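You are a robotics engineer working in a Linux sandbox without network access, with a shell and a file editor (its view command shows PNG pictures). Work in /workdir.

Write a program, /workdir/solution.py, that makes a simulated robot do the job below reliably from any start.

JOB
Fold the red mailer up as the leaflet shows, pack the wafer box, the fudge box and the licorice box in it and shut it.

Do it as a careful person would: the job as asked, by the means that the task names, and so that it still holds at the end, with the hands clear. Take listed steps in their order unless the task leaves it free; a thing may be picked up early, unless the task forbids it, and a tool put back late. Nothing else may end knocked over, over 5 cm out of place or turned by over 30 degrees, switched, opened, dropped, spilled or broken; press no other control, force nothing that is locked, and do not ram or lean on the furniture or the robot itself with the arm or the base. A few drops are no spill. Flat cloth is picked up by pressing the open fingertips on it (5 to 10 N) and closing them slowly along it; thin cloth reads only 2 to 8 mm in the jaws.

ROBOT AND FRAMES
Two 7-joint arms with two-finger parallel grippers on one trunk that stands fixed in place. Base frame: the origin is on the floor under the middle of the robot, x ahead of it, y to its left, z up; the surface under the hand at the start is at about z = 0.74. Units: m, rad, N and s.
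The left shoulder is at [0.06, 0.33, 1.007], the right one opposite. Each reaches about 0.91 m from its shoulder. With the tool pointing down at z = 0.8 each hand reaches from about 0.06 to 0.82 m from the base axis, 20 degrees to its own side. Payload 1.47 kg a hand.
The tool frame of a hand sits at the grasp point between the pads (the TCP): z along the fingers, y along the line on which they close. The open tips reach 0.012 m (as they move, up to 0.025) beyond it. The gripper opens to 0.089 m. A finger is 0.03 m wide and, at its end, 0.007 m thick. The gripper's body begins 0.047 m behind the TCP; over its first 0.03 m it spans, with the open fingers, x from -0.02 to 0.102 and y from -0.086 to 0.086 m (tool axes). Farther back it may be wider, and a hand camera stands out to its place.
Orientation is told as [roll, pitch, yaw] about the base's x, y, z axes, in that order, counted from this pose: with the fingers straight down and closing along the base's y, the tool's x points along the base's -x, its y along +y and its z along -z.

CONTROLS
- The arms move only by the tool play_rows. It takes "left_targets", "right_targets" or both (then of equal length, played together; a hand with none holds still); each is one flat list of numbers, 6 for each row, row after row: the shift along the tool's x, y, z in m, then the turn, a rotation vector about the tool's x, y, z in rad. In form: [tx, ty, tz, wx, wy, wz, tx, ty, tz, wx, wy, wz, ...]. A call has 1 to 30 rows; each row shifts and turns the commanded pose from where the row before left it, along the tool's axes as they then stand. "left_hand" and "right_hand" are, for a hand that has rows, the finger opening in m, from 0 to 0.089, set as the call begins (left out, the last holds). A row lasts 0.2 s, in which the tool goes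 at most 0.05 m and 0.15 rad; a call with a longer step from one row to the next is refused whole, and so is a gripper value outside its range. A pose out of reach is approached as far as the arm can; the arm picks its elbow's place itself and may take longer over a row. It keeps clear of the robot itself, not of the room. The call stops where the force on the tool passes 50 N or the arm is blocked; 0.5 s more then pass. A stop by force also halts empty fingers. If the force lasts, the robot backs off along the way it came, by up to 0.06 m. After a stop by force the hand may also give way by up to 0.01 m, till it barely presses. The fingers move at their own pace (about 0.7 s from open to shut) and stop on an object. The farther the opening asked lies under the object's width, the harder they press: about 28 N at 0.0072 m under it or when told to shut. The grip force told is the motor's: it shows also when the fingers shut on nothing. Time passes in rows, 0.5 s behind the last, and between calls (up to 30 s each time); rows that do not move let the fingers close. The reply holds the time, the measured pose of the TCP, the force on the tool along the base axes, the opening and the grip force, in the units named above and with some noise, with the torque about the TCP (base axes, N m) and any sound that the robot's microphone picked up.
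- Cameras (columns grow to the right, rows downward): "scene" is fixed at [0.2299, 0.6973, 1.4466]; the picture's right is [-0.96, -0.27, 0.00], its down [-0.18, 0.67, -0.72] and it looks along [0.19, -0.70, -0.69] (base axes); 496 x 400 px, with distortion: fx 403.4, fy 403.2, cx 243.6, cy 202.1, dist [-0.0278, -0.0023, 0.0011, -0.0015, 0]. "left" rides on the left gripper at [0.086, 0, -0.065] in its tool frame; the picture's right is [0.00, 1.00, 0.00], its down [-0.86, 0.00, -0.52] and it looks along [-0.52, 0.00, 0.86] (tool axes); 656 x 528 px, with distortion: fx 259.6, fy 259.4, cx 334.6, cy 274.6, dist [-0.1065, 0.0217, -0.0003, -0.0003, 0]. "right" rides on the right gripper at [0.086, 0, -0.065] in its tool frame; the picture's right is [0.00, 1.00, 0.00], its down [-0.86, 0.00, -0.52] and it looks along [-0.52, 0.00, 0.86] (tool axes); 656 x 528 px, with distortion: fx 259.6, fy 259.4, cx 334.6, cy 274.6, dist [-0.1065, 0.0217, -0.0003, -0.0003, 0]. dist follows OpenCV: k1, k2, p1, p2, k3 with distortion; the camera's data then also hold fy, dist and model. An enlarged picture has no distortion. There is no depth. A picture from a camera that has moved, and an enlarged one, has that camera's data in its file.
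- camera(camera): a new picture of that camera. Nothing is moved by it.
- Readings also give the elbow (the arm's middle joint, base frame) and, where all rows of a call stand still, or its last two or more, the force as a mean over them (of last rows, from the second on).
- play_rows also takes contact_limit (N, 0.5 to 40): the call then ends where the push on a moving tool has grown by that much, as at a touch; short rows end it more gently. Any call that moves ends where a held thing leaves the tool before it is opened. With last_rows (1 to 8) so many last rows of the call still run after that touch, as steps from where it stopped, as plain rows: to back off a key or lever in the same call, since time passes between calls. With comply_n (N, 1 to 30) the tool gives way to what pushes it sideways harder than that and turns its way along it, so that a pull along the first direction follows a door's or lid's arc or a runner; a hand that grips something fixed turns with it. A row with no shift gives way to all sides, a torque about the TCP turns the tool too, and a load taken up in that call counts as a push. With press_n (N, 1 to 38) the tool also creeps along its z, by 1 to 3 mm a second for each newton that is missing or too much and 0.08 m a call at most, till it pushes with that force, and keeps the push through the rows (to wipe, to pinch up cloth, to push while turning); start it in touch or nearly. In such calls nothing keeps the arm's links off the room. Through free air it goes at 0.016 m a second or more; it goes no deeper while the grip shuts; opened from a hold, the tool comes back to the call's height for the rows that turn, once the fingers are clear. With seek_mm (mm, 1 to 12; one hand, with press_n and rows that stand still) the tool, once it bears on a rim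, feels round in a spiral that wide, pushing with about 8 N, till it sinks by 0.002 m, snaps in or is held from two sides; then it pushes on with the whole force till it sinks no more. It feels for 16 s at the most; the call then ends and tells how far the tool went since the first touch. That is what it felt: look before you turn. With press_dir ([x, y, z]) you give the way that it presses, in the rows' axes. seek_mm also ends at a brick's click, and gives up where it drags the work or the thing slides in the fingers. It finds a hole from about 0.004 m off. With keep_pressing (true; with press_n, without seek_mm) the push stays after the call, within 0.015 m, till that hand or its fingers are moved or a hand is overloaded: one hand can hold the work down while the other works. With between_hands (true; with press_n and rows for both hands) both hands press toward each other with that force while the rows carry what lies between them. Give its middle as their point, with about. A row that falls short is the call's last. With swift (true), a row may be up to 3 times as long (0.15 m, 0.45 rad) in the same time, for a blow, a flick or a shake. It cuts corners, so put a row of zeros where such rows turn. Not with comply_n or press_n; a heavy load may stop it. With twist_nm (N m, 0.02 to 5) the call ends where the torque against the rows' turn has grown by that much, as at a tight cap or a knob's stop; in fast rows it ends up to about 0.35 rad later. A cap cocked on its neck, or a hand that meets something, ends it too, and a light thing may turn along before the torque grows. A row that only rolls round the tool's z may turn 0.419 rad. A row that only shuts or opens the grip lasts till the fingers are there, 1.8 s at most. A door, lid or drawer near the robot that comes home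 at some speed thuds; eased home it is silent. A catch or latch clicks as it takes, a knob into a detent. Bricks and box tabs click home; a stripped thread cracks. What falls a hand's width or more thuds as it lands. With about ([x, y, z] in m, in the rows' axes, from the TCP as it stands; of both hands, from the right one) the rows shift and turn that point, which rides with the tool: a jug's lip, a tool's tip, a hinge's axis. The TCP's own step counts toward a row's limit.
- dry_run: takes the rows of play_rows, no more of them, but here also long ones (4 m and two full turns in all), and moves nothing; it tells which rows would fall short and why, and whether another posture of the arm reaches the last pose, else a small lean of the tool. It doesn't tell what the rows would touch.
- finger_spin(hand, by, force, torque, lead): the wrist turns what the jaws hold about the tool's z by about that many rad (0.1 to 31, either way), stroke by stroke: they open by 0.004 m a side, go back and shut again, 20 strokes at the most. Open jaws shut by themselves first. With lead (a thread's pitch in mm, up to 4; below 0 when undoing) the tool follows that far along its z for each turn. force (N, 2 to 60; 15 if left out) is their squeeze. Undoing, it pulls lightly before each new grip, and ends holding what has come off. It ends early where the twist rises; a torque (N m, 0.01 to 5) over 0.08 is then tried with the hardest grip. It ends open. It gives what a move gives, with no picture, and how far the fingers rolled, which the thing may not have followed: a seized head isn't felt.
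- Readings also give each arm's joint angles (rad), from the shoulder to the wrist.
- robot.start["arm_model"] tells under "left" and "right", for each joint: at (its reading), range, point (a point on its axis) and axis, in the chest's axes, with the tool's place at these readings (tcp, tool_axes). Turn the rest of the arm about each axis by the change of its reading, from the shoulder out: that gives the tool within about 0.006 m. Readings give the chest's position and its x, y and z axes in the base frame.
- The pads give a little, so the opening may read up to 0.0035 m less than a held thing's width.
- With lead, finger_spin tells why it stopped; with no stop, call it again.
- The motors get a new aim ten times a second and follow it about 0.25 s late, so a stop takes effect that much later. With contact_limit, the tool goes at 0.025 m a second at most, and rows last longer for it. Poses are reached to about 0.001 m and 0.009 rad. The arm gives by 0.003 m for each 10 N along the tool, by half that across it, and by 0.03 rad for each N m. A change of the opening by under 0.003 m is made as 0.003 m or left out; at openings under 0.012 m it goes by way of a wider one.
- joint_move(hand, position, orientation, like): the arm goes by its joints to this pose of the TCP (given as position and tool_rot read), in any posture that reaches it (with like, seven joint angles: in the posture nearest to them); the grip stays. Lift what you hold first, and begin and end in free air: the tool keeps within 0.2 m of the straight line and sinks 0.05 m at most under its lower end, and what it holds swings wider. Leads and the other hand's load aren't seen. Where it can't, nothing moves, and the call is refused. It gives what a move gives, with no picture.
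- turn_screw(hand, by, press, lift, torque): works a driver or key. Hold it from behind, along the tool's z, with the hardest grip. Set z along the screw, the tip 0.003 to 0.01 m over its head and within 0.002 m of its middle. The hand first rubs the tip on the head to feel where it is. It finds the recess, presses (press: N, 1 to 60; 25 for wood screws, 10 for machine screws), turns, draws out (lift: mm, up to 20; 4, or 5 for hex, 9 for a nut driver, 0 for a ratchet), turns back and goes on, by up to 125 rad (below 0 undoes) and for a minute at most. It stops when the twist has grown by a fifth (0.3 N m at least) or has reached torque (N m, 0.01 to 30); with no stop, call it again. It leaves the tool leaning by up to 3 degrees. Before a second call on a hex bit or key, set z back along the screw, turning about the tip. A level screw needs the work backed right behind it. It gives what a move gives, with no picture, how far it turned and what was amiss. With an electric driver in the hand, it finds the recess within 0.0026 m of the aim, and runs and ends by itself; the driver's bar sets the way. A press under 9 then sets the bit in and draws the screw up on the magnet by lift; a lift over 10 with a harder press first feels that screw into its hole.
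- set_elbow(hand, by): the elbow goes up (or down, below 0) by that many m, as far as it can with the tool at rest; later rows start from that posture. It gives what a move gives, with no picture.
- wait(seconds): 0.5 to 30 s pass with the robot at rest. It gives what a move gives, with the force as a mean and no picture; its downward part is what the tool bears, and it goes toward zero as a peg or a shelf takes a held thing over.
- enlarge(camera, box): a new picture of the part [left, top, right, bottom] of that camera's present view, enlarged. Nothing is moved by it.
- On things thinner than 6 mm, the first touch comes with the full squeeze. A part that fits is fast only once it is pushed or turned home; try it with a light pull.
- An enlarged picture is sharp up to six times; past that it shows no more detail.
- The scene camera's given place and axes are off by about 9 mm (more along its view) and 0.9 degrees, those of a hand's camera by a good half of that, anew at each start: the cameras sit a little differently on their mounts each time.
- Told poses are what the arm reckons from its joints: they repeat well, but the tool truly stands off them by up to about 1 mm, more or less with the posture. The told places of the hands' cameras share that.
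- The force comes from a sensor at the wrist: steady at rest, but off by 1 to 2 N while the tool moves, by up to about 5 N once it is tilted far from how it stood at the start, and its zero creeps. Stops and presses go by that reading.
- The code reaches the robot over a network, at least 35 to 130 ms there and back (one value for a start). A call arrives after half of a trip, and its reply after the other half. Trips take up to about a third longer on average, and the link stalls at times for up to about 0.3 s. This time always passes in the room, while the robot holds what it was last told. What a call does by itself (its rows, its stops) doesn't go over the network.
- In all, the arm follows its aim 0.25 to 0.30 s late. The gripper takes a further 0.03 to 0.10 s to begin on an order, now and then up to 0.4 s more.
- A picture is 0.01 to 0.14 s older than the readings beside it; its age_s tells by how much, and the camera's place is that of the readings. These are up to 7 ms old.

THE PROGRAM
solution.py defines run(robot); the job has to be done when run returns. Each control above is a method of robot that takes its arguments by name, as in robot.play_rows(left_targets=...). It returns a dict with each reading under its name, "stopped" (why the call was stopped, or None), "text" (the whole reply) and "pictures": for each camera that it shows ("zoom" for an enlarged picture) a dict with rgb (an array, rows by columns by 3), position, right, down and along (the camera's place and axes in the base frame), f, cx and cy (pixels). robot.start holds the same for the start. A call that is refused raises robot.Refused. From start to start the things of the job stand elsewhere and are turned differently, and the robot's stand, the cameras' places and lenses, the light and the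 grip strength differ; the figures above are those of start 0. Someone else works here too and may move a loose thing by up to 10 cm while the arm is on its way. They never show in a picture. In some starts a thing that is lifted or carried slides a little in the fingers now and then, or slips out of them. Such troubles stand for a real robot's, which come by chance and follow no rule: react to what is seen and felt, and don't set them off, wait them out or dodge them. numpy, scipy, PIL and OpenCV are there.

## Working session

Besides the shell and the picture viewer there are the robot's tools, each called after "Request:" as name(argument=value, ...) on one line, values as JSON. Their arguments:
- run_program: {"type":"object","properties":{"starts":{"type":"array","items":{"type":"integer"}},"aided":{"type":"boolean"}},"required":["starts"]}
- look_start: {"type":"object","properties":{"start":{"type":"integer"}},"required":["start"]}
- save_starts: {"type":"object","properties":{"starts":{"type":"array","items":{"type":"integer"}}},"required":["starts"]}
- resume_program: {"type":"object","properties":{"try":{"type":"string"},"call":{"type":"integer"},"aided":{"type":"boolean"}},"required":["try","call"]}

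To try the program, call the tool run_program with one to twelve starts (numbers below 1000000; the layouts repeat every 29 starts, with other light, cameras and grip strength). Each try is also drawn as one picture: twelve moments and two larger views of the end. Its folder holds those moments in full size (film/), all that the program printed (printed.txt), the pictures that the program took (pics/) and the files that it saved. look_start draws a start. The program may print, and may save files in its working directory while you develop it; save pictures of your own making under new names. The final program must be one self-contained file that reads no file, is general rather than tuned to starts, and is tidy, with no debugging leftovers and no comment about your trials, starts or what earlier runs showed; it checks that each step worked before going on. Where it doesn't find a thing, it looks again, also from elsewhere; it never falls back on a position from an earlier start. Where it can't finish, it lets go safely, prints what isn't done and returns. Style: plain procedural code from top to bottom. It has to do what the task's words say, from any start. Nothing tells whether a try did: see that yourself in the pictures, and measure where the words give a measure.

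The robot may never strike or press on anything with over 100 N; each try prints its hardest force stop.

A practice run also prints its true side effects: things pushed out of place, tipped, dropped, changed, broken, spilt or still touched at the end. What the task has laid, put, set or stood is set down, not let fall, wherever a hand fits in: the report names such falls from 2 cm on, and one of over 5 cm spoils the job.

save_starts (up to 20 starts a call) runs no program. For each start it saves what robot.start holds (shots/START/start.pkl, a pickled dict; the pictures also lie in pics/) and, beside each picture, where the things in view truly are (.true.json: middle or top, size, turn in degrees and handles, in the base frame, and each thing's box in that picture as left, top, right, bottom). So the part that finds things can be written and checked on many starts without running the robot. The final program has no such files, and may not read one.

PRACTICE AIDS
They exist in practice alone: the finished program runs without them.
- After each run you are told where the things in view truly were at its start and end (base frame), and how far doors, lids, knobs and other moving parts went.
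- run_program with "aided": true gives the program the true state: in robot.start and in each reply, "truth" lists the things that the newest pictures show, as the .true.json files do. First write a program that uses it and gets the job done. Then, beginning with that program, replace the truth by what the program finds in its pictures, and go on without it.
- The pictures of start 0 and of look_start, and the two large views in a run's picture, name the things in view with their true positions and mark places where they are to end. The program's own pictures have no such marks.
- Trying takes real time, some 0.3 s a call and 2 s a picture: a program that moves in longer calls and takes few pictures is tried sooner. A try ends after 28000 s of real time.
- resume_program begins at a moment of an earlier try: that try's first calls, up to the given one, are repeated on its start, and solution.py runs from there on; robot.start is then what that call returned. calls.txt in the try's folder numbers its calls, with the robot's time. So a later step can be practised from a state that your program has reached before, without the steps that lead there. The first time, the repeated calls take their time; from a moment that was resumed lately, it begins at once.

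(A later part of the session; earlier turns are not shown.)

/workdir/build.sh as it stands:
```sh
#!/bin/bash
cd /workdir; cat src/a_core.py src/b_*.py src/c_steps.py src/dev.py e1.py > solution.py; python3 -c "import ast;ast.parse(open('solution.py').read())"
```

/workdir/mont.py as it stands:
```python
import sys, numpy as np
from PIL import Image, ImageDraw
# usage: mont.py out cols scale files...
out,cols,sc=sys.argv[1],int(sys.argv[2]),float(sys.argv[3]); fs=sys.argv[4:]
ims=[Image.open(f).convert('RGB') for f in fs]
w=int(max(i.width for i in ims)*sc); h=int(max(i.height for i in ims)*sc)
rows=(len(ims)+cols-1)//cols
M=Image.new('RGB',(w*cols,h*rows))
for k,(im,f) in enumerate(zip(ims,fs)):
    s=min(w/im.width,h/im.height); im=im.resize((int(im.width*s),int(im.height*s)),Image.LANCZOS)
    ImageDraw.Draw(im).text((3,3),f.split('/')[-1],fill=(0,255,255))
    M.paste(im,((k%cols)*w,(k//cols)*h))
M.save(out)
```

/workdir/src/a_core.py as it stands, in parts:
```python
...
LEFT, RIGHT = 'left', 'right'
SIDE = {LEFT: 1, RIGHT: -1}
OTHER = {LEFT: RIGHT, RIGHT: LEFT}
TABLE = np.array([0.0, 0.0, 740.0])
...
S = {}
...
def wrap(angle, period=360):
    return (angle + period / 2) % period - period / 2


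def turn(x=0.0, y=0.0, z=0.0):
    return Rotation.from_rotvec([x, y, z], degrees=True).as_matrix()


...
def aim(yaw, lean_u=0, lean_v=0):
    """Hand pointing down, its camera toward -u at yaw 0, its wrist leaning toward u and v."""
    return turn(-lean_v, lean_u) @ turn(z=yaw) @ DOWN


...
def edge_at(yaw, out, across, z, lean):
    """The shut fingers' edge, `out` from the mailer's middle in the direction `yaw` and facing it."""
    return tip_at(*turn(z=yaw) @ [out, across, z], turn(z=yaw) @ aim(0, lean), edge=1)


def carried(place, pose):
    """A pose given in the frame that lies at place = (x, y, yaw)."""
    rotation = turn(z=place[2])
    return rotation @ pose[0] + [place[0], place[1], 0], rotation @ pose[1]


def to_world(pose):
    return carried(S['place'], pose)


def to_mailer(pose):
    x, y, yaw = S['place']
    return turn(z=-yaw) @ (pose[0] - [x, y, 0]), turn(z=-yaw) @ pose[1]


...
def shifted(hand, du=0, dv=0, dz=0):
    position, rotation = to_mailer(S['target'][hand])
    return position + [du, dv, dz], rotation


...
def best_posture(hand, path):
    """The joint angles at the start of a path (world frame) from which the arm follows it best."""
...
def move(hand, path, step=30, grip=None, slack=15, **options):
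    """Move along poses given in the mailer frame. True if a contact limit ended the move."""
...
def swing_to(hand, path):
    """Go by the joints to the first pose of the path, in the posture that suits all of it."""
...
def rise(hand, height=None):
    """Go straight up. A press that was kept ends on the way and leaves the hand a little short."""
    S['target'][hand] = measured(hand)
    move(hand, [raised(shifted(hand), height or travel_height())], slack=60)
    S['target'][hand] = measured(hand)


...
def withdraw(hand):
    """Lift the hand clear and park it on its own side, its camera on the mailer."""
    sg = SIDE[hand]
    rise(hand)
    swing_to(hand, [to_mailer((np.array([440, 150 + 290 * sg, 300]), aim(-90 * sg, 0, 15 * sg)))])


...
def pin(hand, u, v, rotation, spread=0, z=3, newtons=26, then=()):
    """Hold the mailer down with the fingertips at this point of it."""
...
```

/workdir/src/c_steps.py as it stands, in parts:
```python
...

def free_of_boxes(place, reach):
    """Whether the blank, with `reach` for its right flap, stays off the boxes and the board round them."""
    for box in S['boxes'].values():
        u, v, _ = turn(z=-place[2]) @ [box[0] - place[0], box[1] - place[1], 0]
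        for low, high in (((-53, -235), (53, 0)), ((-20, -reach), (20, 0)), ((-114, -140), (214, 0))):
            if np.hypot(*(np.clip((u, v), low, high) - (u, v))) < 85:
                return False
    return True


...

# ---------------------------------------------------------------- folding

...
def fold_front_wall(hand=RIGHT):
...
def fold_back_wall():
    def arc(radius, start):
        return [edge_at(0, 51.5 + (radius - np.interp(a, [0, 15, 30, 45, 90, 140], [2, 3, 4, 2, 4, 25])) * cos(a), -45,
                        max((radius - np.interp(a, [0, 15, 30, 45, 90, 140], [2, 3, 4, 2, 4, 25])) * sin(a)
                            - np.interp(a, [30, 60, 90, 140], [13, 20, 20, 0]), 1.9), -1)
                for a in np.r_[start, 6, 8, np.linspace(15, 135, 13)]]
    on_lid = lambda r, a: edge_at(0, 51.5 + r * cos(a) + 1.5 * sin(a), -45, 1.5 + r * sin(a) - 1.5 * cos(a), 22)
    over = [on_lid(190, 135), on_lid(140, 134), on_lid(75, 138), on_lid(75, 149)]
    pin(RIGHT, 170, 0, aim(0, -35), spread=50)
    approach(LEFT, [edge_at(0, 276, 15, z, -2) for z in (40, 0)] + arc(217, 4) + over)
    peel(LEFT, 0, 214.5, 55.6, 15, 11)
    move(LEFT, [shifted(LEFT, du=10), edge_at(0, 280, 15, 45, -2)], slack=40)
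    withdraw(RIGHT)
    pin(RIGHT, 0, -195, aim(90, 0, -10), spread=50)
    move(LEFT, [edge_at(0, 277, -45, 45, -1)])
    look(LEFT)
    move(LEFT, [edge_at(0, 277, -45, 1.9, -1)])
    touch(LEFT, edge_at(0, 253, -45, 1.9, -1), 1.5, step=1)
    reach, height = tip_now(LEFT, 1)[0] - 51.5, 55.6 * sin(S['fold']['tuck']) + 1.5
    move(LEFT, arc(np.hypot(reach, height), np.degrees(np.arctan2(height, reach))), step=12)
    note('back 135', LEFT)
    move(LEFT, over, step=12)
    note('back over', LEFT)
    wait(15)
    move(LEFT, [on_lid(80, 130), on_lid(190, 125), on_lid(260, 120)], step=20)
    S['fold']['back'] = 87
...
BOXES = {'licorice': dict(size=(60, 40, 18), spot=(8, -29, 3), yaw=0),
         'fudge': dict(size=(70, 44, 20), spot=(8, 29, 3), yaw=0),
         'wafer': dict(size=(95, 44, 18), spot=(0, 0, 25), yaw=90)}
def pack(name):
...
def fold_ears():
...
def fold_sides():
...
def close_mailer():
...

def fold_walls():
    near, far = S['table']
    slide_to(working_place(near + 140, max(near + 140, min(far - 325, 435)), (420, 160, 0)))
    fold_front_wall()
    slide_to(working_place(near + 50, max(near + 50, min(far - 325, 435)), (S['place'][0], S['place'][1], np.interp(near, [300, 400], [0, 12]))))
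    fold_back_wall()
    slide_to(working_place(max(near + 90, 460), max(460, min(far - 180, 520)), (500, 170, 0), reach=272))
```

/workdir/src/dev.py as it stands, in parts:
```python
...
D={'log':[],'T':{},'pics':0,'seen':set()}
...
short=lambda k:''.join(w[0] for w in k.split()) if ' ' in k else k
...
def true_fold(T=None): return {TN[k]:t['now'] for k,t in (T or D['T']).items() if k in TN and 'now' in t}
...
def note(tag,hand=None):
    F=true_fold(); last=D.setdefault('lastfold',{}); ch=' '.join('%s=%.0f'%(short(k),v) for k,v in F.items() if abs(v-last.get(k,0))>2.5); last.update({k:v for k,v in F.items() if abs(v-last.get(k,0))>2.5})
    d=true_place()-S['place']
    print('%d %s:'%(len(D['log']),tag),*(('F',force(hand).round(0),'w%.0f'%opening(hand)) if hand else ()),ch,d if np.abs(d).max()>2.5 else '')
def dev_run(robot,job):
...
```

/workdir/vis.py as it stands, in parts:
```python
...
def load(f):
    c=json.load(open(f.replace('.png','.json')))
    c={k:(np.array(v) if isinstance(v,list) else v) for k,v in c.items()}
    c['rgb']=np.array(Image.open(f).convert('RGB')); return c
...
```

Request:
run_program(starts=[1], aided=true)

```text
start 1: the program ran to its end; ended at 164 s after 104 calls; force stops 0; side effects: none; picture: runs/075_start1/film.png
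truly, at the start (base frame, m): red mailer middle [0.559, 0.11, 0.741], turned -39.0 degrees; wafer box middle [0.673, -0.379, 0.758], turned -134.0 degrees; red mailer inside top [0.562, 0.113, 0.743], turned -39.0 degrees; fudge box middle [0.607, -0.325, 0.759], turned -129.0 degrees; licorice box middle [0.542, -0.271, 0.758], turned -124.0 degrees; red mailer left front ear middle [0.421, 0.117, 0.741], turned to -0.0 degrees (shut 90.0, open 0.0); red mailer front wall middle [0.507, 0.045, 0.741], turned to 0.0 degrees (shut 90.0, open 0.0); red mailer left outer wall middle [0.462, 0.188, 0.741], turned to -0.0 degrees (shut 90.0, open 0.0); red mailer left wall top middle [0.435, 0.21, 0.741], turned to -0.0 degrees (shut 90.0, open 0.0); red mailer left inner wall middle [0.409, 0.231, 0.741], turned to -0.0 degrees (shut 90.0, open 0.0); red mailer left back ear middle [0.523, 0.244, 0.741], turned to 0.0 degrees (shut 90.0, open 0.0); red mailer right front ear middle [0.596, -0.025, 0.741], turned to -0.0 degrees (shut 90.0, open 0.0); red mailer back wall middle [0.612, 0.174, 0.741], turned to -0.0 degrees (shut 90.0, open 0.0); treat board middle [0.607, -0.325, 0.744], turned -129.0 degrees; red mailer right outer wall middle [0.657, 0.031, 0.741], turned to -0.0 degrees (shut 90.0, open 0.0); red mailer left lid wing middle [0.581, 0.303, 0.741], turned to 0.0 degrees (shut 90.0, open 0.0)
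truly, at the end (base frame, m): red mailer middle [0.455, 0.161, 0.742], turned -78.0 degrees; wafer box middle [0.673, -0.379, 0.758], turned -134.0 degrees; red mailer inside top [0.459, 0.162, 0.743], turned -78.0 degrees; fudge box middle [0.607, -0.325, 0.759], turned -129.0 degrees; licorice box middle [0.542, -0.271, 0.758], turned -124.0 degrees; red mailer left inner wall middle [0.415, 0.351, 0.742], turned to 0.1 degrees (shut 90.0, open 0.0); red mailer left wall top middle [0.422, 0.317, 0.742], turned to -0.1 degrees (shut 90.0, open 0.0); red mailer left front ear middle [0.374, 0.258, 0.771], turned to -13.6 degrees (shut 90.0, open 0.0); red mailer left outer wall middle [0.429, 0.283, 0.742], turned to 0.0 degrees (shut 90.0, open 0.0); red mailer left back ear middle [0.512, 0.288, 0.742], turned to 0.1 degrees (shut 90.0, open 0.0); red mailer front wall middle [0.403, 0.15, 0.773], turned to 86.5 degrees (shut 90.0, open 0.0); red mailer left lid wing middle [0.594, 0.297, 0.742], turned to 0.0 degrees (shut 90.0, open 0.0); red mailer back wall middle [0.536, 0.178, 0.741], turned to -0.0 degrees (shut 90.0, open 0.0); red mailer lid middle [0.616, 0.195, 0.742], turned to 0.0 degrees (shut 90.0, open 0.0); red mailer right inner wall middle [0.495, -0.029, 0.742], turned to 0.0 degrees (shut 90.0, open 0.0); red mailer right front ear middle [0.42, 0.039, 0.771], turned to -13.6 degrees (shut 90.0, open 0.0)
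truly, parts that move: red mailer left front ear turns from 90 (shut) to 0 (open) degrees: -0 at the start, -27.9 to -0 on the way, -13.6 at the end; red mailer front wall turns from 90 (shut) to 0 (open) degrees: 0 at the start, 0 to 146.5 on the way, 86.5 at the end; red mailer left outer wall turns from 90 (shut) to 0 (open) degrees: -0 at the start, -0 to -0 on the way, 0 at the end; red mailer left wall top turns from 90 (shut) to 0 (open) degrees: -0 at the start, -0.1 to -0 on the way, -0.1 at the end; red mailer left inner wall turns from 90 (shut) to 0 (open) degrees: -0 at the start, -0 to 0.1 on the way, 0.1 at the end; red mailer left back ear turns from 90 (shut) to 0 (open) degrees: 0 at the start, 0 to 0.1 on the way, 0.1 at the end; red mailer right front ear turns from 90 (shut) to 0 (open) degrees: -0 at the start, -27.9 to -0 on the way, -13.6 at the end; red mailer back wall turns from 90 (shut) to 0 (open) degrees: -0 at the start, -0 to 0.1 on the way, -0 at the end
[559.  110.   51.1] (395.0, 875.0)
  moved [12.  0. 11.] -> [547. 160.  11.]
41 peel out 63.3 floor 0.3: F [0. 1. 0.] w0 front=7 [8.  2.  0.2]
  moved [8.  2.  0.2] -> [545.  162.    1.9]
49 peel out 63.0 floor 0.2: F [-10.  -4.   4.] w0 front=43 
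53 front over: F [-11.  -5.  11.] w0 lfe=-24 front=146 rfe=-24 
  moved [-7.  -1.   0.2] -> [540.  162.    2.3]
  moved [38.   3.   4.6] -> [483. 163.  16.]
  moved [16.   2.   1.6] -> [461. 162.  13.]
  moved [11.   1.   0.5] -> [456.  161.   11.9]
  moved [10.   1.   0.5] -> [455.  161.   11.9]
FAILED RuntimeError('the mailer would not slide to the working place') ['job:729', 'fold_walls:665', 'slide_to:361']
```

```bash
cd /workdir && ls runs/075_start1 && cat > tmp/lg.py <<'EOF'
import sys,pickle,glob,numpy as np
np.set_printoptions(precision=1,suppress=True,linewidth=220)
d=glob.glob('/workdir/runs/%s_*'%sys.argv[1])[0]; L=pickle.load(open(d+'/log.pkl','rb')); a,b=int(sys.argv[2]),int(sys.argv[3])
for i in range(a-1,min(b,len(L))):
    n,k,r,p,tag=L[i]
    h=k.get('hand') or ('left' if 'left_targets' in k else 'right' if 'right_targets' in k else None)
    T={t['name']:t for t in r.get('truth',[])}; m=T.get('red mailer')
    o='%d %s'%(i+1,n[:5])
    if h: o+=' %s n%d %s p%s F%s'%(h[0],len(k.get(h+'_targets',[]))//6,{x:k[x] for x in('press_n','contact_limit') if x in k} or '',np.array(r[h+'_position'])*1000-[0,0,740],np.array(r[h+'_ft_force']))
    if h and len(sys.argv)>4: o+=' q%s'%np.round(r[h+'_joint angles'],2).tolist()
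    if m: o+=' M%s %.0f'%(np.array(m['centre'][:2])*1000,m['yaw']+90)
    print(o)
EOF
python3 tmp/lg.py 075 3 26; python3 tmp/lg.py 075 60 104
```

```text
calls.txt
film
film.png
log.pkl
pics
printed.txt
solution.py
3 play_ l n1  p[383.3  80.4 314.2] F[0.1 0.1 0.1] M[559. 110.] 51
4 joint l n0  p[411.3 229.4  91.3] F[ 0.  -0.2  0.3] M[559. 110.] 51
5 camer M[559. 110.] 51
6 play_ l n2  p[410.7 229.3  70.1] F[ 0.   0.2 -0.2] M[559. 110.] 51
7 play_ l n2  p[411.2 229.7  25.4] F[-0.1 -0.3  0.2] M[559. 110.] 51
8 play_ l n7 {'contact_limit': 4} p[411.5 230.   20. ] F[0.  0.1 1.1] M[559. 110.] 51
9 play_ l n8 {'press_n': 14} p[411.  229.5  18.7] F[-3.6  1.5 14.9] M[559. 110.] 51
10 play_ l n18 {'press_n': 14} p[449.1 286.2  19.2] F[ 0.  -0.2  2.1] M[546. 122.] 34
11 play_ l n12 {'press_n': 14} p[534.8 348.   18.6] F[-4.6 -3.3 13.2] M[547. 160.] 11
12 play_ l n3  p[532.6 350.5  86.6] F[ 0.   0.  -0.1] M[547. 160.] 11
13 camer M[547. 160.] 11
14 play_ l n1  p[533.9 351.3  92.1] F[ 0.1 -0.1 -0.1] M[547. 160.] 11
15 joint l n0  p[510.4 346.5  91.7] F[-0.1  0.   0. ] M[547. 160.] 11
16 camer M[547. 160.] 11
17 play_ l n2  p[511.7 346.3  70.3] F[0.4 0.1 0.3] M[547. 160.] 11
18 play_ l n2  p[511.4 347.   25.8] F[-0.1 -0.2 -0.3] M[547. 160.] 11
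19 play_ l n6 {'contact_limit': 4} p[511.8 347.1  20.1] F[-0.5  0.1  1.2] M[547. 160.] 11
20 play_ l n8 {'press_n': 14} p[511.8 347.3  18.7] F[-3.2  0.  14.9] M[547. 160.] 11
21 play_ l n6 {'press_n': 14} p[534.4 349.3  18.7] F[-4.6 -1.8 12.1] M[536. 160.] 2
22 play_ l n3  p[533.1 349.9  55.3] F[ 0.   0.  -0.5] M[536. 160.] 2
23 play_ l n3  p[533.9 348.7  91.5] F[-0.3  0.1 -0.2] M[536. 160.] 2
24 camer M[536. 160.] 2
25 play_ l n1  p[534.5 348.9  92.9] F[ 0.1  0.  -0.2] M[536. 160.] 2
26 joint l n0  p[554.1 199.2  92.4] F[-0.2 -2.4  1.2] M[536. 160.] 2
60 joint l n0  p[439.7 440.6 299.6] F[ 0.  -0.9  0.4] M[540. 162.] 2
61 play_ l n1  p[440.2 440.1 299.6] F[ 0.1 -1.   0.5] M[540. 162.] 2
62 joint l n0  p[540.4 352.4 154.2] F[-0.1  0.   0.2] M[540. 162.] 2
63 camer M[540. 162.] 2
64 play_ l n4  p[531.9 352.5  69.4] F[-0.3  0.3 -0.1] M[540. 162.] 2
65 play_ l n2  p[532.  352.   25.9] F[-0.1  0.1  0.1] M[540. 162.] 2
66 play_ l n6 {'contact_limit': 4} p[533.  352.7  19.5] F[-0.4  0.2  1.3] M[540. 162.] 2
67 play_ l n8 {'press_n': 14} p[533.3 352.5  18.8] F[-3.2  0.2 15.5] M[540. 162.] 2
68 play_ l n12 {'press_n': 14} p[444.4 347.7  18.7] F[-0.8  0.9  3.7] M[498. 161.] 12
69 play_ l n4 {'press_n': 14} p[415.7 347.2  17.7] F[ 4.7  0.3 11.1] M[485. 163.] 15
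70 play_ l n5  p[413.2 347.8 146. ] F[-0.2  0.   0.1] M[483. 163.] 16
71 camer M[483. 163.] 16
72 play_ l n1  p[412.8 348.  153.9] F[-0.1  0.2 -0.4] M[483. 163.] 16
73 joint l n0  p[430.2 345.7 153.5] F[-0.1  0.1  0. ] M[483. 163.] 16
74 camer M[483. 163.] 16
75 play_ l n4  p[430.6 345.3  69.9] F[0.2 0.3 0. ] M[483. 163.] 16
76 play_ l n2  p[431.  345.5  26.3] F[0.1 0.5 0.3] M[483. 163.] 16
77 play_ l n6 {'contact_limit': 4} p[431.  345.6  19.9] F[0.1 0.1 1.1] M[483. 163.] 16
78 play_ l n8 {'press_n': 14} p[431.3 345.8  18.9] F[-2.6  0.5 15.2] M[483. 163.] 16
79 play_ l n6 {'press_n': 14} p[414.4 346.3  18.3] F[ 5.1  0.2 11.6] M[462. 162.] 13
80 play_ l n5  p[407.  346.3  64.6] F[-0.1  0.1 -0.4] M[461. 162.] 13
81 play_ l n4  p[414.8 346.4 154.3] F[0.2 0.2 0. ] M[461. 162.] 13
82 camer M[461. 162.] 13
83 play_ l n1  p[415.  346.3 153.9] F[-0.1  0.1 -0.1] M[461. 162.] 13
84 joint l n0  p[418.4 346.6 153.9] F[ 0.4  0.  -0.3] M[461. 162.] 13
85 camer M[461. 162.] 13
86 play_ l n4  p[417.5 347.6  69.9] F[0.  0.2 0. ] M[461. 162.] 13
87 play_ l n2  p[418.3 347.4  25.9] F[ 0.4  0.  -0.1] M[461. 162.] 13
88 play_ l n7 {'contact_limit': 4} p[418.2 347.5  20. ] F[-0.1 -0.1  0.5] M[461. 162.] 13
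89 play_ l n8 {'press_n': 14} p[418.5 347.5  18.6] F[-2.8  0.2 15.5] M[461. 162.] 13
90 play_ l n6 {'press_n': 14} p[413.1 346.7  18.4] F[ 4.7 -0.1 12. ] M[456. 161.] 12
91 play_ l n5  p[406.2 346.5  65.1] F[-0.2  0.  -0.2] M[456. 161.] 12
92 play_ l n4  p[412.9 346.7 153.9] F[-0.2  0.3 -0.3] M[456. 161.] 12
93 camer M[456. 161.] 12
94 play_ l n1  p[413.  346.7 154.1] F[-0.2  0.2 -0.2] M[456. 161.] 12
95 joint l n0  p[416.5 347.  154. ] F[0.  0.1 0.3] M[456. 161.] 12
96 camer M[456. 161.] 12
97 play_ l n4  p[417.3 347.3  69.8] F[0.3 0.3 0. ] M[456. 161.] 12
98 play_ l n2  p[417.2 347.3  25.3] F[ 0.3  0.1 -0.1] M[456. 161.] 12
99 play_ l n7 {'contact_limit': 4} p[416.6 347.6  20. ] F[0.  0.  0.6] M[456. 161.] 12
100 play_ l n8 {'press_n': 14} p[417.1 347.7  19. ] F[-2.4  0.3 14.4] M[456. 161.] 12
101 play_ l n6 {'press_n': 14} p[413.  346.6  18.5] F[ 3.8  1.6 12.1] M[456. 161.] 12
102 play_ l n5  p[406.4 346.9  65.8] F[-0.4  0.4 -0.6] M[455. 161.] 12
103 play_ l n4  p[413.  346.9 154.2] F[ 0.  -0.4  0.2] M[455. 161.] 12
104 camer M[455. 161.] 12
```

View /workdir/runs/075_start1/film.png

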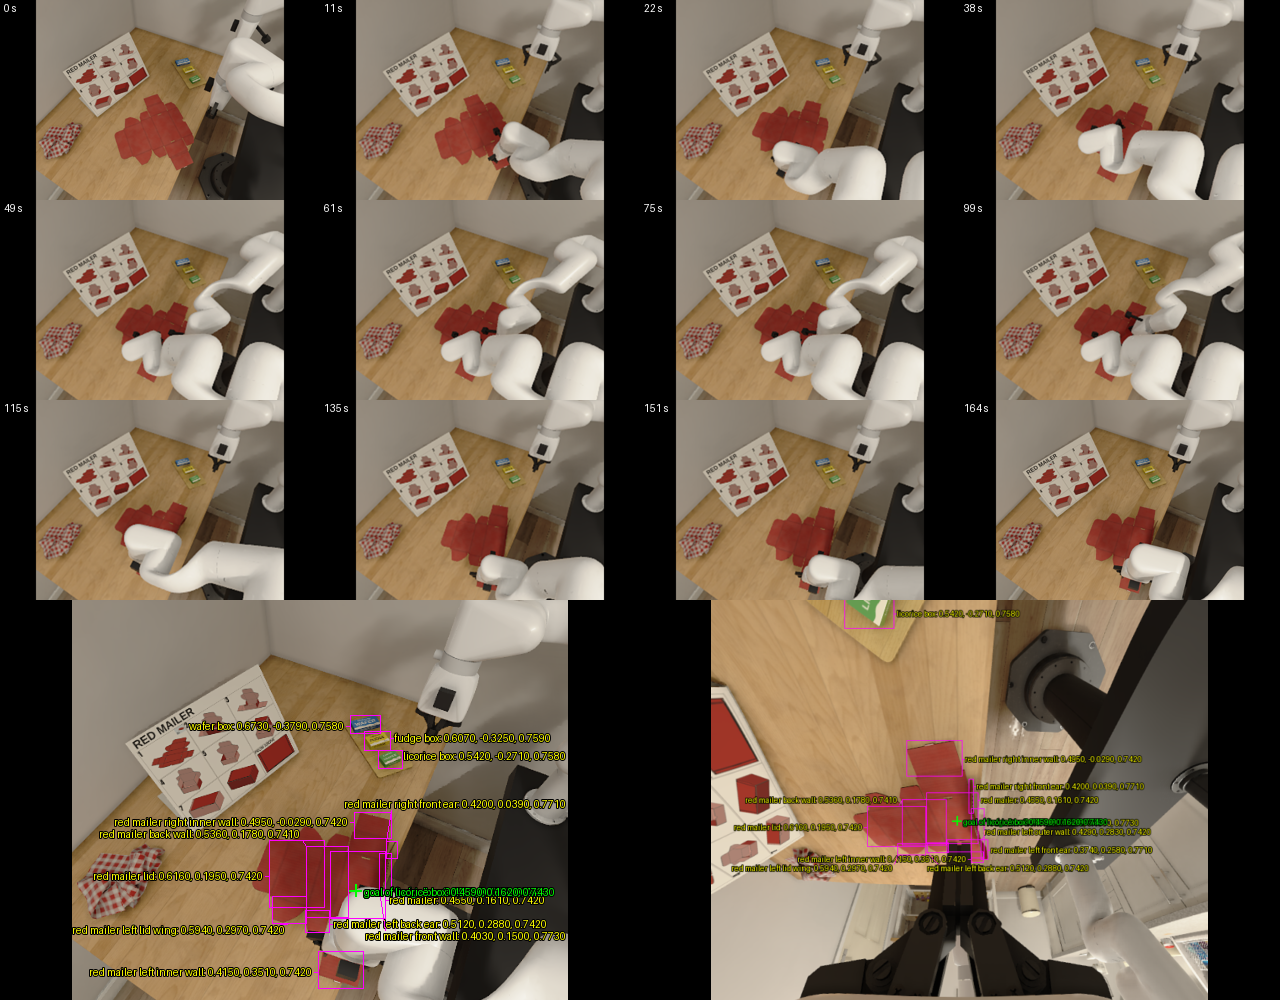

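```bash
cd /workdir && python3 - <<'EOF'
s=open('src/c_steps.py').read()
a=s.index('def free_of_boxes'); b=s.index('# ---------------------------------------------------------------- folding')
s=s[:a]+'''def room(place, x_low, x_high, reach):
    """How far the mailer at `place` stays inside its limits and off the boxes and the board round them."""
    gaps = [place[0] - x_low, x_high - place[0]]
    for box in S['boxes'].values():
        u, v, _ = turn(z=-place[2]) @ [box[0] - place[0], box[1] - place[1], 0]
        for low, high in (((-53, -230), (53, 0)), ((-15, -reach), (15, 0)), ((-114, -137), (214, 0))):
            gaps.append(np.hypot(*(np.clip((u, v), low, high) - (u, v))) - 80)
    return min(gaps)


def slide_to(best, x_low, x_high, reach=230):
    """Slide the mailer, under the left hand's spread fingers, to a free place near best = (x, y, yaw)."""
    x_high = max(x_high, x_low + 20)
    places = [np.array([x, y, yaw]) for x in np.linspace(x_low + 10, x_high - 10, 7) for y in range(140, 300, 10) for yaw in range(-15, 11, 5)]
    goal = min(places, key=lambda place: np.linalg.norm((place - best) / (40, 40, 10)) + max(0, 9 - room(place, x_low, x_high, reach)))

    def way():
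        miss = goal - S['place']
        shift = turn(z=-S['place'][2]) @ [miss[0], miss[1], 0] * (1.12 + 3 / max(3, np.hypot(*miss[:2])))
        return [np.array([shift[0], shift[1], 1.15 * miss[2]]) * part for part in np.linspace(0, 1, 7)[1:]]
    for tries in range(6):
        miss = goal - S['place']
        if np.hypot(*miss[:2]) < 25 and abs(miss[2]) < 5 and room(S['place'], x_low, x_high, reach) > -2 * tries:
            return
        pin(LEFT, 0, 190, aim(90), spread=74, newtons=20, then=way())
        start = shifted(LEFT)
        move(LEFT, [carried(place, start) for place in way()], step=8, press_n=20)
        S['place'] = goal.copy()
        rise(LEFT)
        look(LEFT)
    raise RuntimeError('the mailer would not slide to the working place')


'''+s[b:]
a=s.index('def fold_walls')
s=s[:a]+'''def fold_walls():
    near, far = S['table']
    slide_to((420, 160, 0), near + 130, min(far - 320, 560))
    fold_front_wall()
    slide_to((min(S['place'][0], 430), S['place'][1], 0), min(near + 30, 430), min(far - 320, 450))
    fold_back_wall()
    slide_to((500, 170, 0), max(near + 70, 455), min(far - 175, 530), reach=267)
'''
s=s.replace("""1.9), -1)
                for a in""","""1.9), -4)
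                for a in""").replace("edge_at(0, 277, -45, 45, -1)","edge_at(0, 277, -45, 45, -4)").replace("edge_at(0, 277, -45, 1.9, -1)","edge_at(0, 277, -45, 1.9, -4)").replace("edge_at(0, 253, -45, 1.9, -1)","edge_at(0, 253, -45, 1.9, -4)")
open('src/c_steps.py','w').write(s)
EOF
cat > e1.py <<'EOF'
look=true_look
def job():
    print(S['place'],S['table'])
    withdraw(RIGHT); fold_walls(); note('walls'); fold_ears(); note('ears'); fold_sides(); note('sides')
    for n in BOXES:
        pack(n); b=D['T'][n+' box']; print('  ',to_mailer((np.array(b['centre'])*1000-TABLE,np.eye(3)))[0],wrap(b['yaw']-S['place'][2],180),b['tilt'])
    withdraw(RIGHT); close_mailer(); S['robot'].camera(camera='scene'); note('end'); print({short(k):v for k,v in true_fold().items()})
def run(robot): dev_run(robot,job)
EOF
./build.sh
```

```text
(no output)
```

Request:
run_program(starts=[1], aided=true)

```text
start 1: the program ran to its end; ended at 260 s after 131 calls; force stops 0; side effects: treat box flap is still touched; treat box right dust is still touched; treat box right back ear is still touched; picture: runs/076_start1/film.png
truly, at the start (base frame, m): red mailer middle [0.559, 0.11, 0.741], turned -39.0 degrees; wafer box middle [0.673, -0.379, 0.758], turned -134.0 degrees; red mailer inside top [0.562, 0.113, 0.743], turned -39.0 degrees; fudge box middle [0.607, -0.325, 0.759], turned -129.0 degrees; licorice box middle [0.542, -0.271, 0.758], turned -124.0 degrees; red mailer left front ear middle [0.421, 0.117, 0.741], turned to -0.0 degrees (shut 90.0, open 0.0); red mailer front wall middle [0.507, 0.045, 0.741], turned to 0.0 degrees (shut 90.0, open 0.0); red mailer left outer wall middle [0.462, 0.188, 0.741], turned to -0.0 degrees (shut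 90.0, open 0.0); red mailer left wall top middle [0.435, 0.21, 0.741], turned to -0.0 degrees (shut 90.0, open 0.0); red mailer left inner wall middle [0.409, 0.231, 0.741], turned to -0.0 degrees (shut 90.0, open 0.0); red mailer left back ear middle [0.523, 0.244, 0.741], turned to 0.0 degrees (shut 90.0, open 0.0); red mailer right front ear middle [0.596, -0.025, 0.741], turned to -0.0 degrees (shut 90.0, open 0.0); red mailer back wall middle [0.612, 0.174, 0.741], turned to -0.0 degrees (shut 90.0, open 0.0); treat board middle [0.607, -0.325, 0.744], turned -129.0 degrees; red mailer right outer wall middle [0.657, 0.031, 0.741], turned to -0.0 degrees (shut 90.0, open 0.0); red mailer left lid wing middle [0.581, 0.303, 0.741], turned to 0.0 degrees (shut 90.0, open 0.0)
truly, at the end (base frame, m): red mailer middle [0.601, 0.154, 0.744], turned -100.0 degrees; wafer box middle [0.673, -0.379, 0.758], turned -134.0 degrees; red mailer inside top [0.605, 0.153, 0.746], turned -100.0 degrees; fudge box middle [0.607, -0.325, 0.759], turned -129.0 degrees; licorice box middle [0.542, -0.271, 0.758], turned -124.0 degrees; red mailer right back ear middle [0.612, 0.038, 0.767], turned to 2.1 degrees (shut 90.0, open 0.0); red mailer right outer wall middle [0.579, 0.031, 0.744], turned to -1.2 degrees (shut 90.0, open 0.0); red mailer tuck flap middle [0.494, 0.173, 0.745], turned to -18.9 degrees (shut 90.0, open 0.0); red mailer right wall top middle [0.573, -0.003, 0.743], turned to 0.6 degrees (shut 90.0, open 0.0); red mailer front wall middle [0.52, 0.169, 0.742], turned to 0.5 degrees (shut 90.0, open 0.0); red mailer right lid wing middle [0.547, 0.057, 0.77], turned to -0.2 degrees (shut 90.0, open 0.0); red mailer left front ear middle [0.541, 0.279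, 0.742], turned to 0.1 degrees (shut 90.0, open 0.0); red mailer right inner wall middle [0.568, -0.037, 0.743], turned to 0.4 degrees (shut 90.0, open 0.0); red mailer lid middle [0.565, 0.161, 0.77], turned to 72.8 degrees (shut 90.0, open 0.0); red mailer left lid wing middle [0.584, 0.264, 0.77], turned to 0.1 degrees (shut 90.0, open 0.0); red mailer back wall middle [0.631, 0.149, 0.769], turned to 131.3 degrees (shut 90.0, open 0.0)
truly, parts that move: red mailer left front ear turns from 90 (shut) to 0 (open) degrees: -0 at the start, -0.2 to 0.1 on the way, 0.1 at the end; red mailer front wall turns from 90 (shut) to 0 (open) degrees: 0 at the start, 0 to 32.1 on the way, 0.5 at the end; red mailer left outer wall turns from 90 (shut) to 0 (open) degrees: -0 at the start, -0 to 0.2 on the way, 0.2 at the end; red mailer left wall top turns from 90 (shut) to 0 (open) degrees: -0 at the start, -0.2 to -0 on the way, 0 at the end; red mailer left inner wall turns from 90 (shut) to 0 (open) degrees: -0 at the start, -0 to 0.2 on the way, 0.1 at the end; red mailer left back ear turns from 90 (shut) to 0 (open) degrees: 0 at the start, -17.1 to 0.1 on the way, -3.6 at the end; red mailer right front ear turns from 90 (shut) to 0 (open) degrees: -0 at the start, -0.2 to -0 on the way, -0 at the end; red mailer back wall turns from 90 (shut) to 0 (open) degrees: -0 at the start, -0 to 143.8 on the way, 131.3 at the end
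[559.  110.   51.1] (395.0, 875.0)
  moved [4.  6.  1.9] -> [539.  166.    1.9]
30 peel out 62.6 floor 0.5: F [-0. -0.  0.] w0  [ 9.   2.  -0.6]
  moved [ 9.   2.  -0.6] -> [548.  168.    1.3]
38 peel out 62.9 floor -0.0: F [-13.  -3.   3.] w0 front=32 
42 front over: F [-0. -0. -0.] w0 front=8 
  moved [11. -2.  5.] -> [446. 168.   5.]
77 peel out 55.6 floor -1.2: F [8. 0. 1.] w0 tuck=36 
94 back 135: F [0. 0. 1.] w0 back=103 lid=40 tuck=20 
95 back over: F [ 1.  2. 15.] w0 back=140 lid=23 tuck=14 rbe=-4 
  moved [-9.5 -1.  -3.9] -> [488.  169.   -3.9]
114 walls: lbe=-6 back=83 lid=20 
  moved [108.  -21.   -9.1] -> [596. 148. -13.]
FAILED RuntimeError('the right hand did not get where it was sent (fell short)') ['job:728', 'fold_ears:625', 'fold_ear:456', 'move:201']
```

```bash
cd /workdir
cat > e1.py <<'EOF'
look=true_look
def view(target,yaw,dist,tilt):
    """camera axis tilted `tilt` from the vertical, hitting target"""
    R=turn(z=yaw)@aim(0,31.1-tilt)
    cam=np.array(target,float)-dist*R@np.array([-0.517,0,0.856])
    return cam-R@np.array([86,0,-65.]),R
def job():
    print(S['place'],S['table'])
    for h in (RIGHT,LEFT):
        withdraw(OTHER[h]); sg=SIDE[h]
        for yaw,t,d,tilt in (((0,(60,0,0),300,25),(-90,(60,0,0),330,35),(90,(60,0,0),300,20),(180,(30,0,0),260,45),(0,(150,0,0),200,25)) if h==RIGHT else ((20,(60,0,0),300,25),(-90,(60,0,0),330,20),(90,(60,0,0),300,35),(180,(30,0,0),260,35),(20,(150,60,0),190,25),(-90,(0,120,0),180,15),(20,(-40,60,0),170,15))):
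            p=view(t,yaw,d,tilt); q,m=best_posture(h,[to_world(p)]); print(h,yaw,p[0],m)
            if m>0.1: swing_to(h,[p]); S['robot'].camera(camera=h)
    withdraw(LEFT); S['robot'].camera(camera='left'); S['robot'].camera(camera='right'); S['robot'].camera(camera='scene'); S['robot'].enlarge(camera='scene',box=[100,100,400,340])
def run(robot): dev_run(robot,job)
EOF
./build.sh
```

```text
(no output)
```

Request:
run_program(starts=[20], aided=true)

```text
start 20: the program ran to its end; ended at 60 s after 28 calls; force stops 0; side effects: none; picture: runs/077_start20/film.png
truly, at the start (base frame, m): red mailer middle [0.392, 0.153, 0.741], turned -77.0 degrees; wafer box middle [0.333, -0.378, 0.758], turned 145.0 degrees; red mailer inside top [0.396, 0.154, 0.743], turned -77.0 degrees; fudge box middle [0.376, -0.304, 0.759], turned 150.0 degrees; licorice box middle [0.418, -0.231, 0.758], turned 155.0 degrees; treat board middle [0.376, -0.304, 0.744], turned 150.0 degrees; red mailer back wall middle [0.473, 0.171, 0.741], turned to -0.0 degrees (shut 90.0, open 0.0); red mailer right back ear middle [0.496, 0.061, 0.741], turned to 0.0 degrees (shut 90.0, open 0.0); red mailer right outer wall middle [0.419, 0.031, 0.741], turned to -0.0 degrees (shut 90.0, open 0.0); red mailer right wall top middle [0.427, -0.003, 0.741], turned to -0.0 degrees (shut 90.0, open 0.0); red mailer lid middle [0.552, 0.189, 0.741], turned to -0.0 degrees (shut 90.0, open 0.0); red mailer right lid wing middle [0.575, 0.087, 0.741], turned to 0.0 degrees (shut 90.0, open 0.0); red mailer front wall middle [0.311, 0.135, 0.741], turned to 0.0 degrees (shut 90.0, open 0.0); red mailer right front ear middle [0.337, 0.025, 0.741], turned to -0.0 degrees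 (shut 90.0, open 0.0); red mailer right inner wall middle [0.434, -0.036, 0.741], turned to -0.0 degrees (shut 90.0, open 0.0); red mailer left back ear middle [0.446, 0.281, 0.741], turned to 0.0 degrees (shut 90.0, open 0.0)
truly, at the end (base frame, m): red mailer middle [0.392, 0.153, 0.741], turned -77.0 degrees; wafer box middle [0.333, -0.378, 0.758], turned 145.0 degrees; red mailer inside top [0.396, 0.154, 0.743], turned -77.0 degrees; fudge box middle [0.376, -0.304, 0.759], turned 150.0 degrees; licorice box middle [0.418, -0.231, 0.758], turned 155.0 degrees; red mailer right inner wall middle [0.434, -0.036, 0.741], turned to -0.0 degrees (shut 90.0, open 0.0); red mailer left inner wall middle [0.349, 0.342, 0.741], turned to -0.0 degrees (shut 90.0, open 0.0); red mailer right wall top middle [0.427, -0.003, 0.741], turned to -0.0 degrees (shut 90.0, open 0.0); red mailer left wall top middle [0.356, 0.309, 0.741], turned to -0.0 degrees (shut 90.0, open 0.0); red mailer left back ear middle [0.446, 0.281, 0.741], turned to 0.0 degrees (shut 90.0, open 0.0); treat board middle [0.376, -0.304, 0.744], turned 150.0 degrees; red mailer right outer wall middle [0.419, 0.031, 0.741], turned to -0.0 degrees (shut 90.0, open 0.0); red mailer left lid wing middle [0.529, 0.292, 0.741], turned to 0.0 degrees (shut 90.0, open 0.0); red mailer left outer wall middle [0.364, 0.275, 0.741], turned to -0.0 degrees (shut 90.0, open 0.0); red mailer right front ear middle [0.337, 0.025, 0.741], turned to -0.0 degrees (shut 90.0, open 0.0); red mailer right back ear middle [0.496, 0.061, 0.741], turned to 0.0 degrees (shut 90.0, open 0.0)
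truly, parts that move: red mailer back wall turns from 90 (shut) to 0 (open) degrees: -0 at the start, -0 to -0 on the way, -0 at the end; red mailer right back ear turns from 90 (shut) to 0 (open) degrees: 0 at the start, 0 to 0 on the way, 0 at the end; red mailer right outer wall turns from 90 (shut) to 0 (open) degrees: -0 at the start, -0 to -0 on the way, -0 at the end; red mailer right wall top turns from 90 (shut) to 0 (open) degrees: -0 at the start, -0 to -0 on the way, -0 at the end; red mailer lid turns from 90 (shut) to 0 (open) degrees: -0 at the start, -0 to -0 on the way, -0 at the end; red mailer right lid wing turns from 90 (shut) to 0 (open) degrees: 0 at the start, 0 to 0 on the way, 0 at the end; red mailer front wall turns from 90 (shut) to 0 (open) degrees: 0 at the start, 0 to 0 on the way, 0 at the end; red mailer right front ear turns from 90 (shut) to 0 (open) degrees: -0 at the start, -0 to -0 on the way, -0 at the end
[392.  153.   12.7] (245.0, 725.0)
right 0 [ 11.7   0.  198.1] 0.7
right -90 [ 60.   99.2 211.2] -1.0951902142178476
right 90 [ 60.  -30.9 201.5] 0.69035565774407
right 180 [114.9  -0.  141.3] -1.0113192615442976
right 0 [144.    0.  107.4] -0.18109183030171355
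left 20 [ 14.6 -16.5 198.1] 0.7
left -90 [ 60.   41.2 229.7] 0.7
left 90 [ 60.  -82.  186.7] 0.7
left 180 [ 89.   -0.  153.9] 0.7
left 20 [148.3  59.4  98.4] 0.7
left -90 [  0.  102.1  87.5] 0.6462750490701529
left 20 [-20.7  67.   77.9] 0.4980506976615498
```

```bash
cd /workdir && ls runs/077_start20/pics | tr '\n' ' '; python3 mont.py tmp/m.png 4 0.55 $(ls runs/077_start20/pics/*.png | grep -v '/000_' | head -12)
```

```text
000_left.json 000_left.png 000_right.json 000_right.png 000_scene.json 000_scene.png 006_right.json 006_right.png 009_right.json 009_right.png 014_left.json 014_left.png 017_left.json 017_left.png 019_left.json 019_left.png 022_left.json 022_left.png 024_left.json 024_left.png 027_left.json 027_left.png 029_left.json 029_left.png 033_left.json 033_left.png 035_right.json 035_right.png 036_scene.json 036_scene.png 037_zoom.json 037_zoom.png 
```

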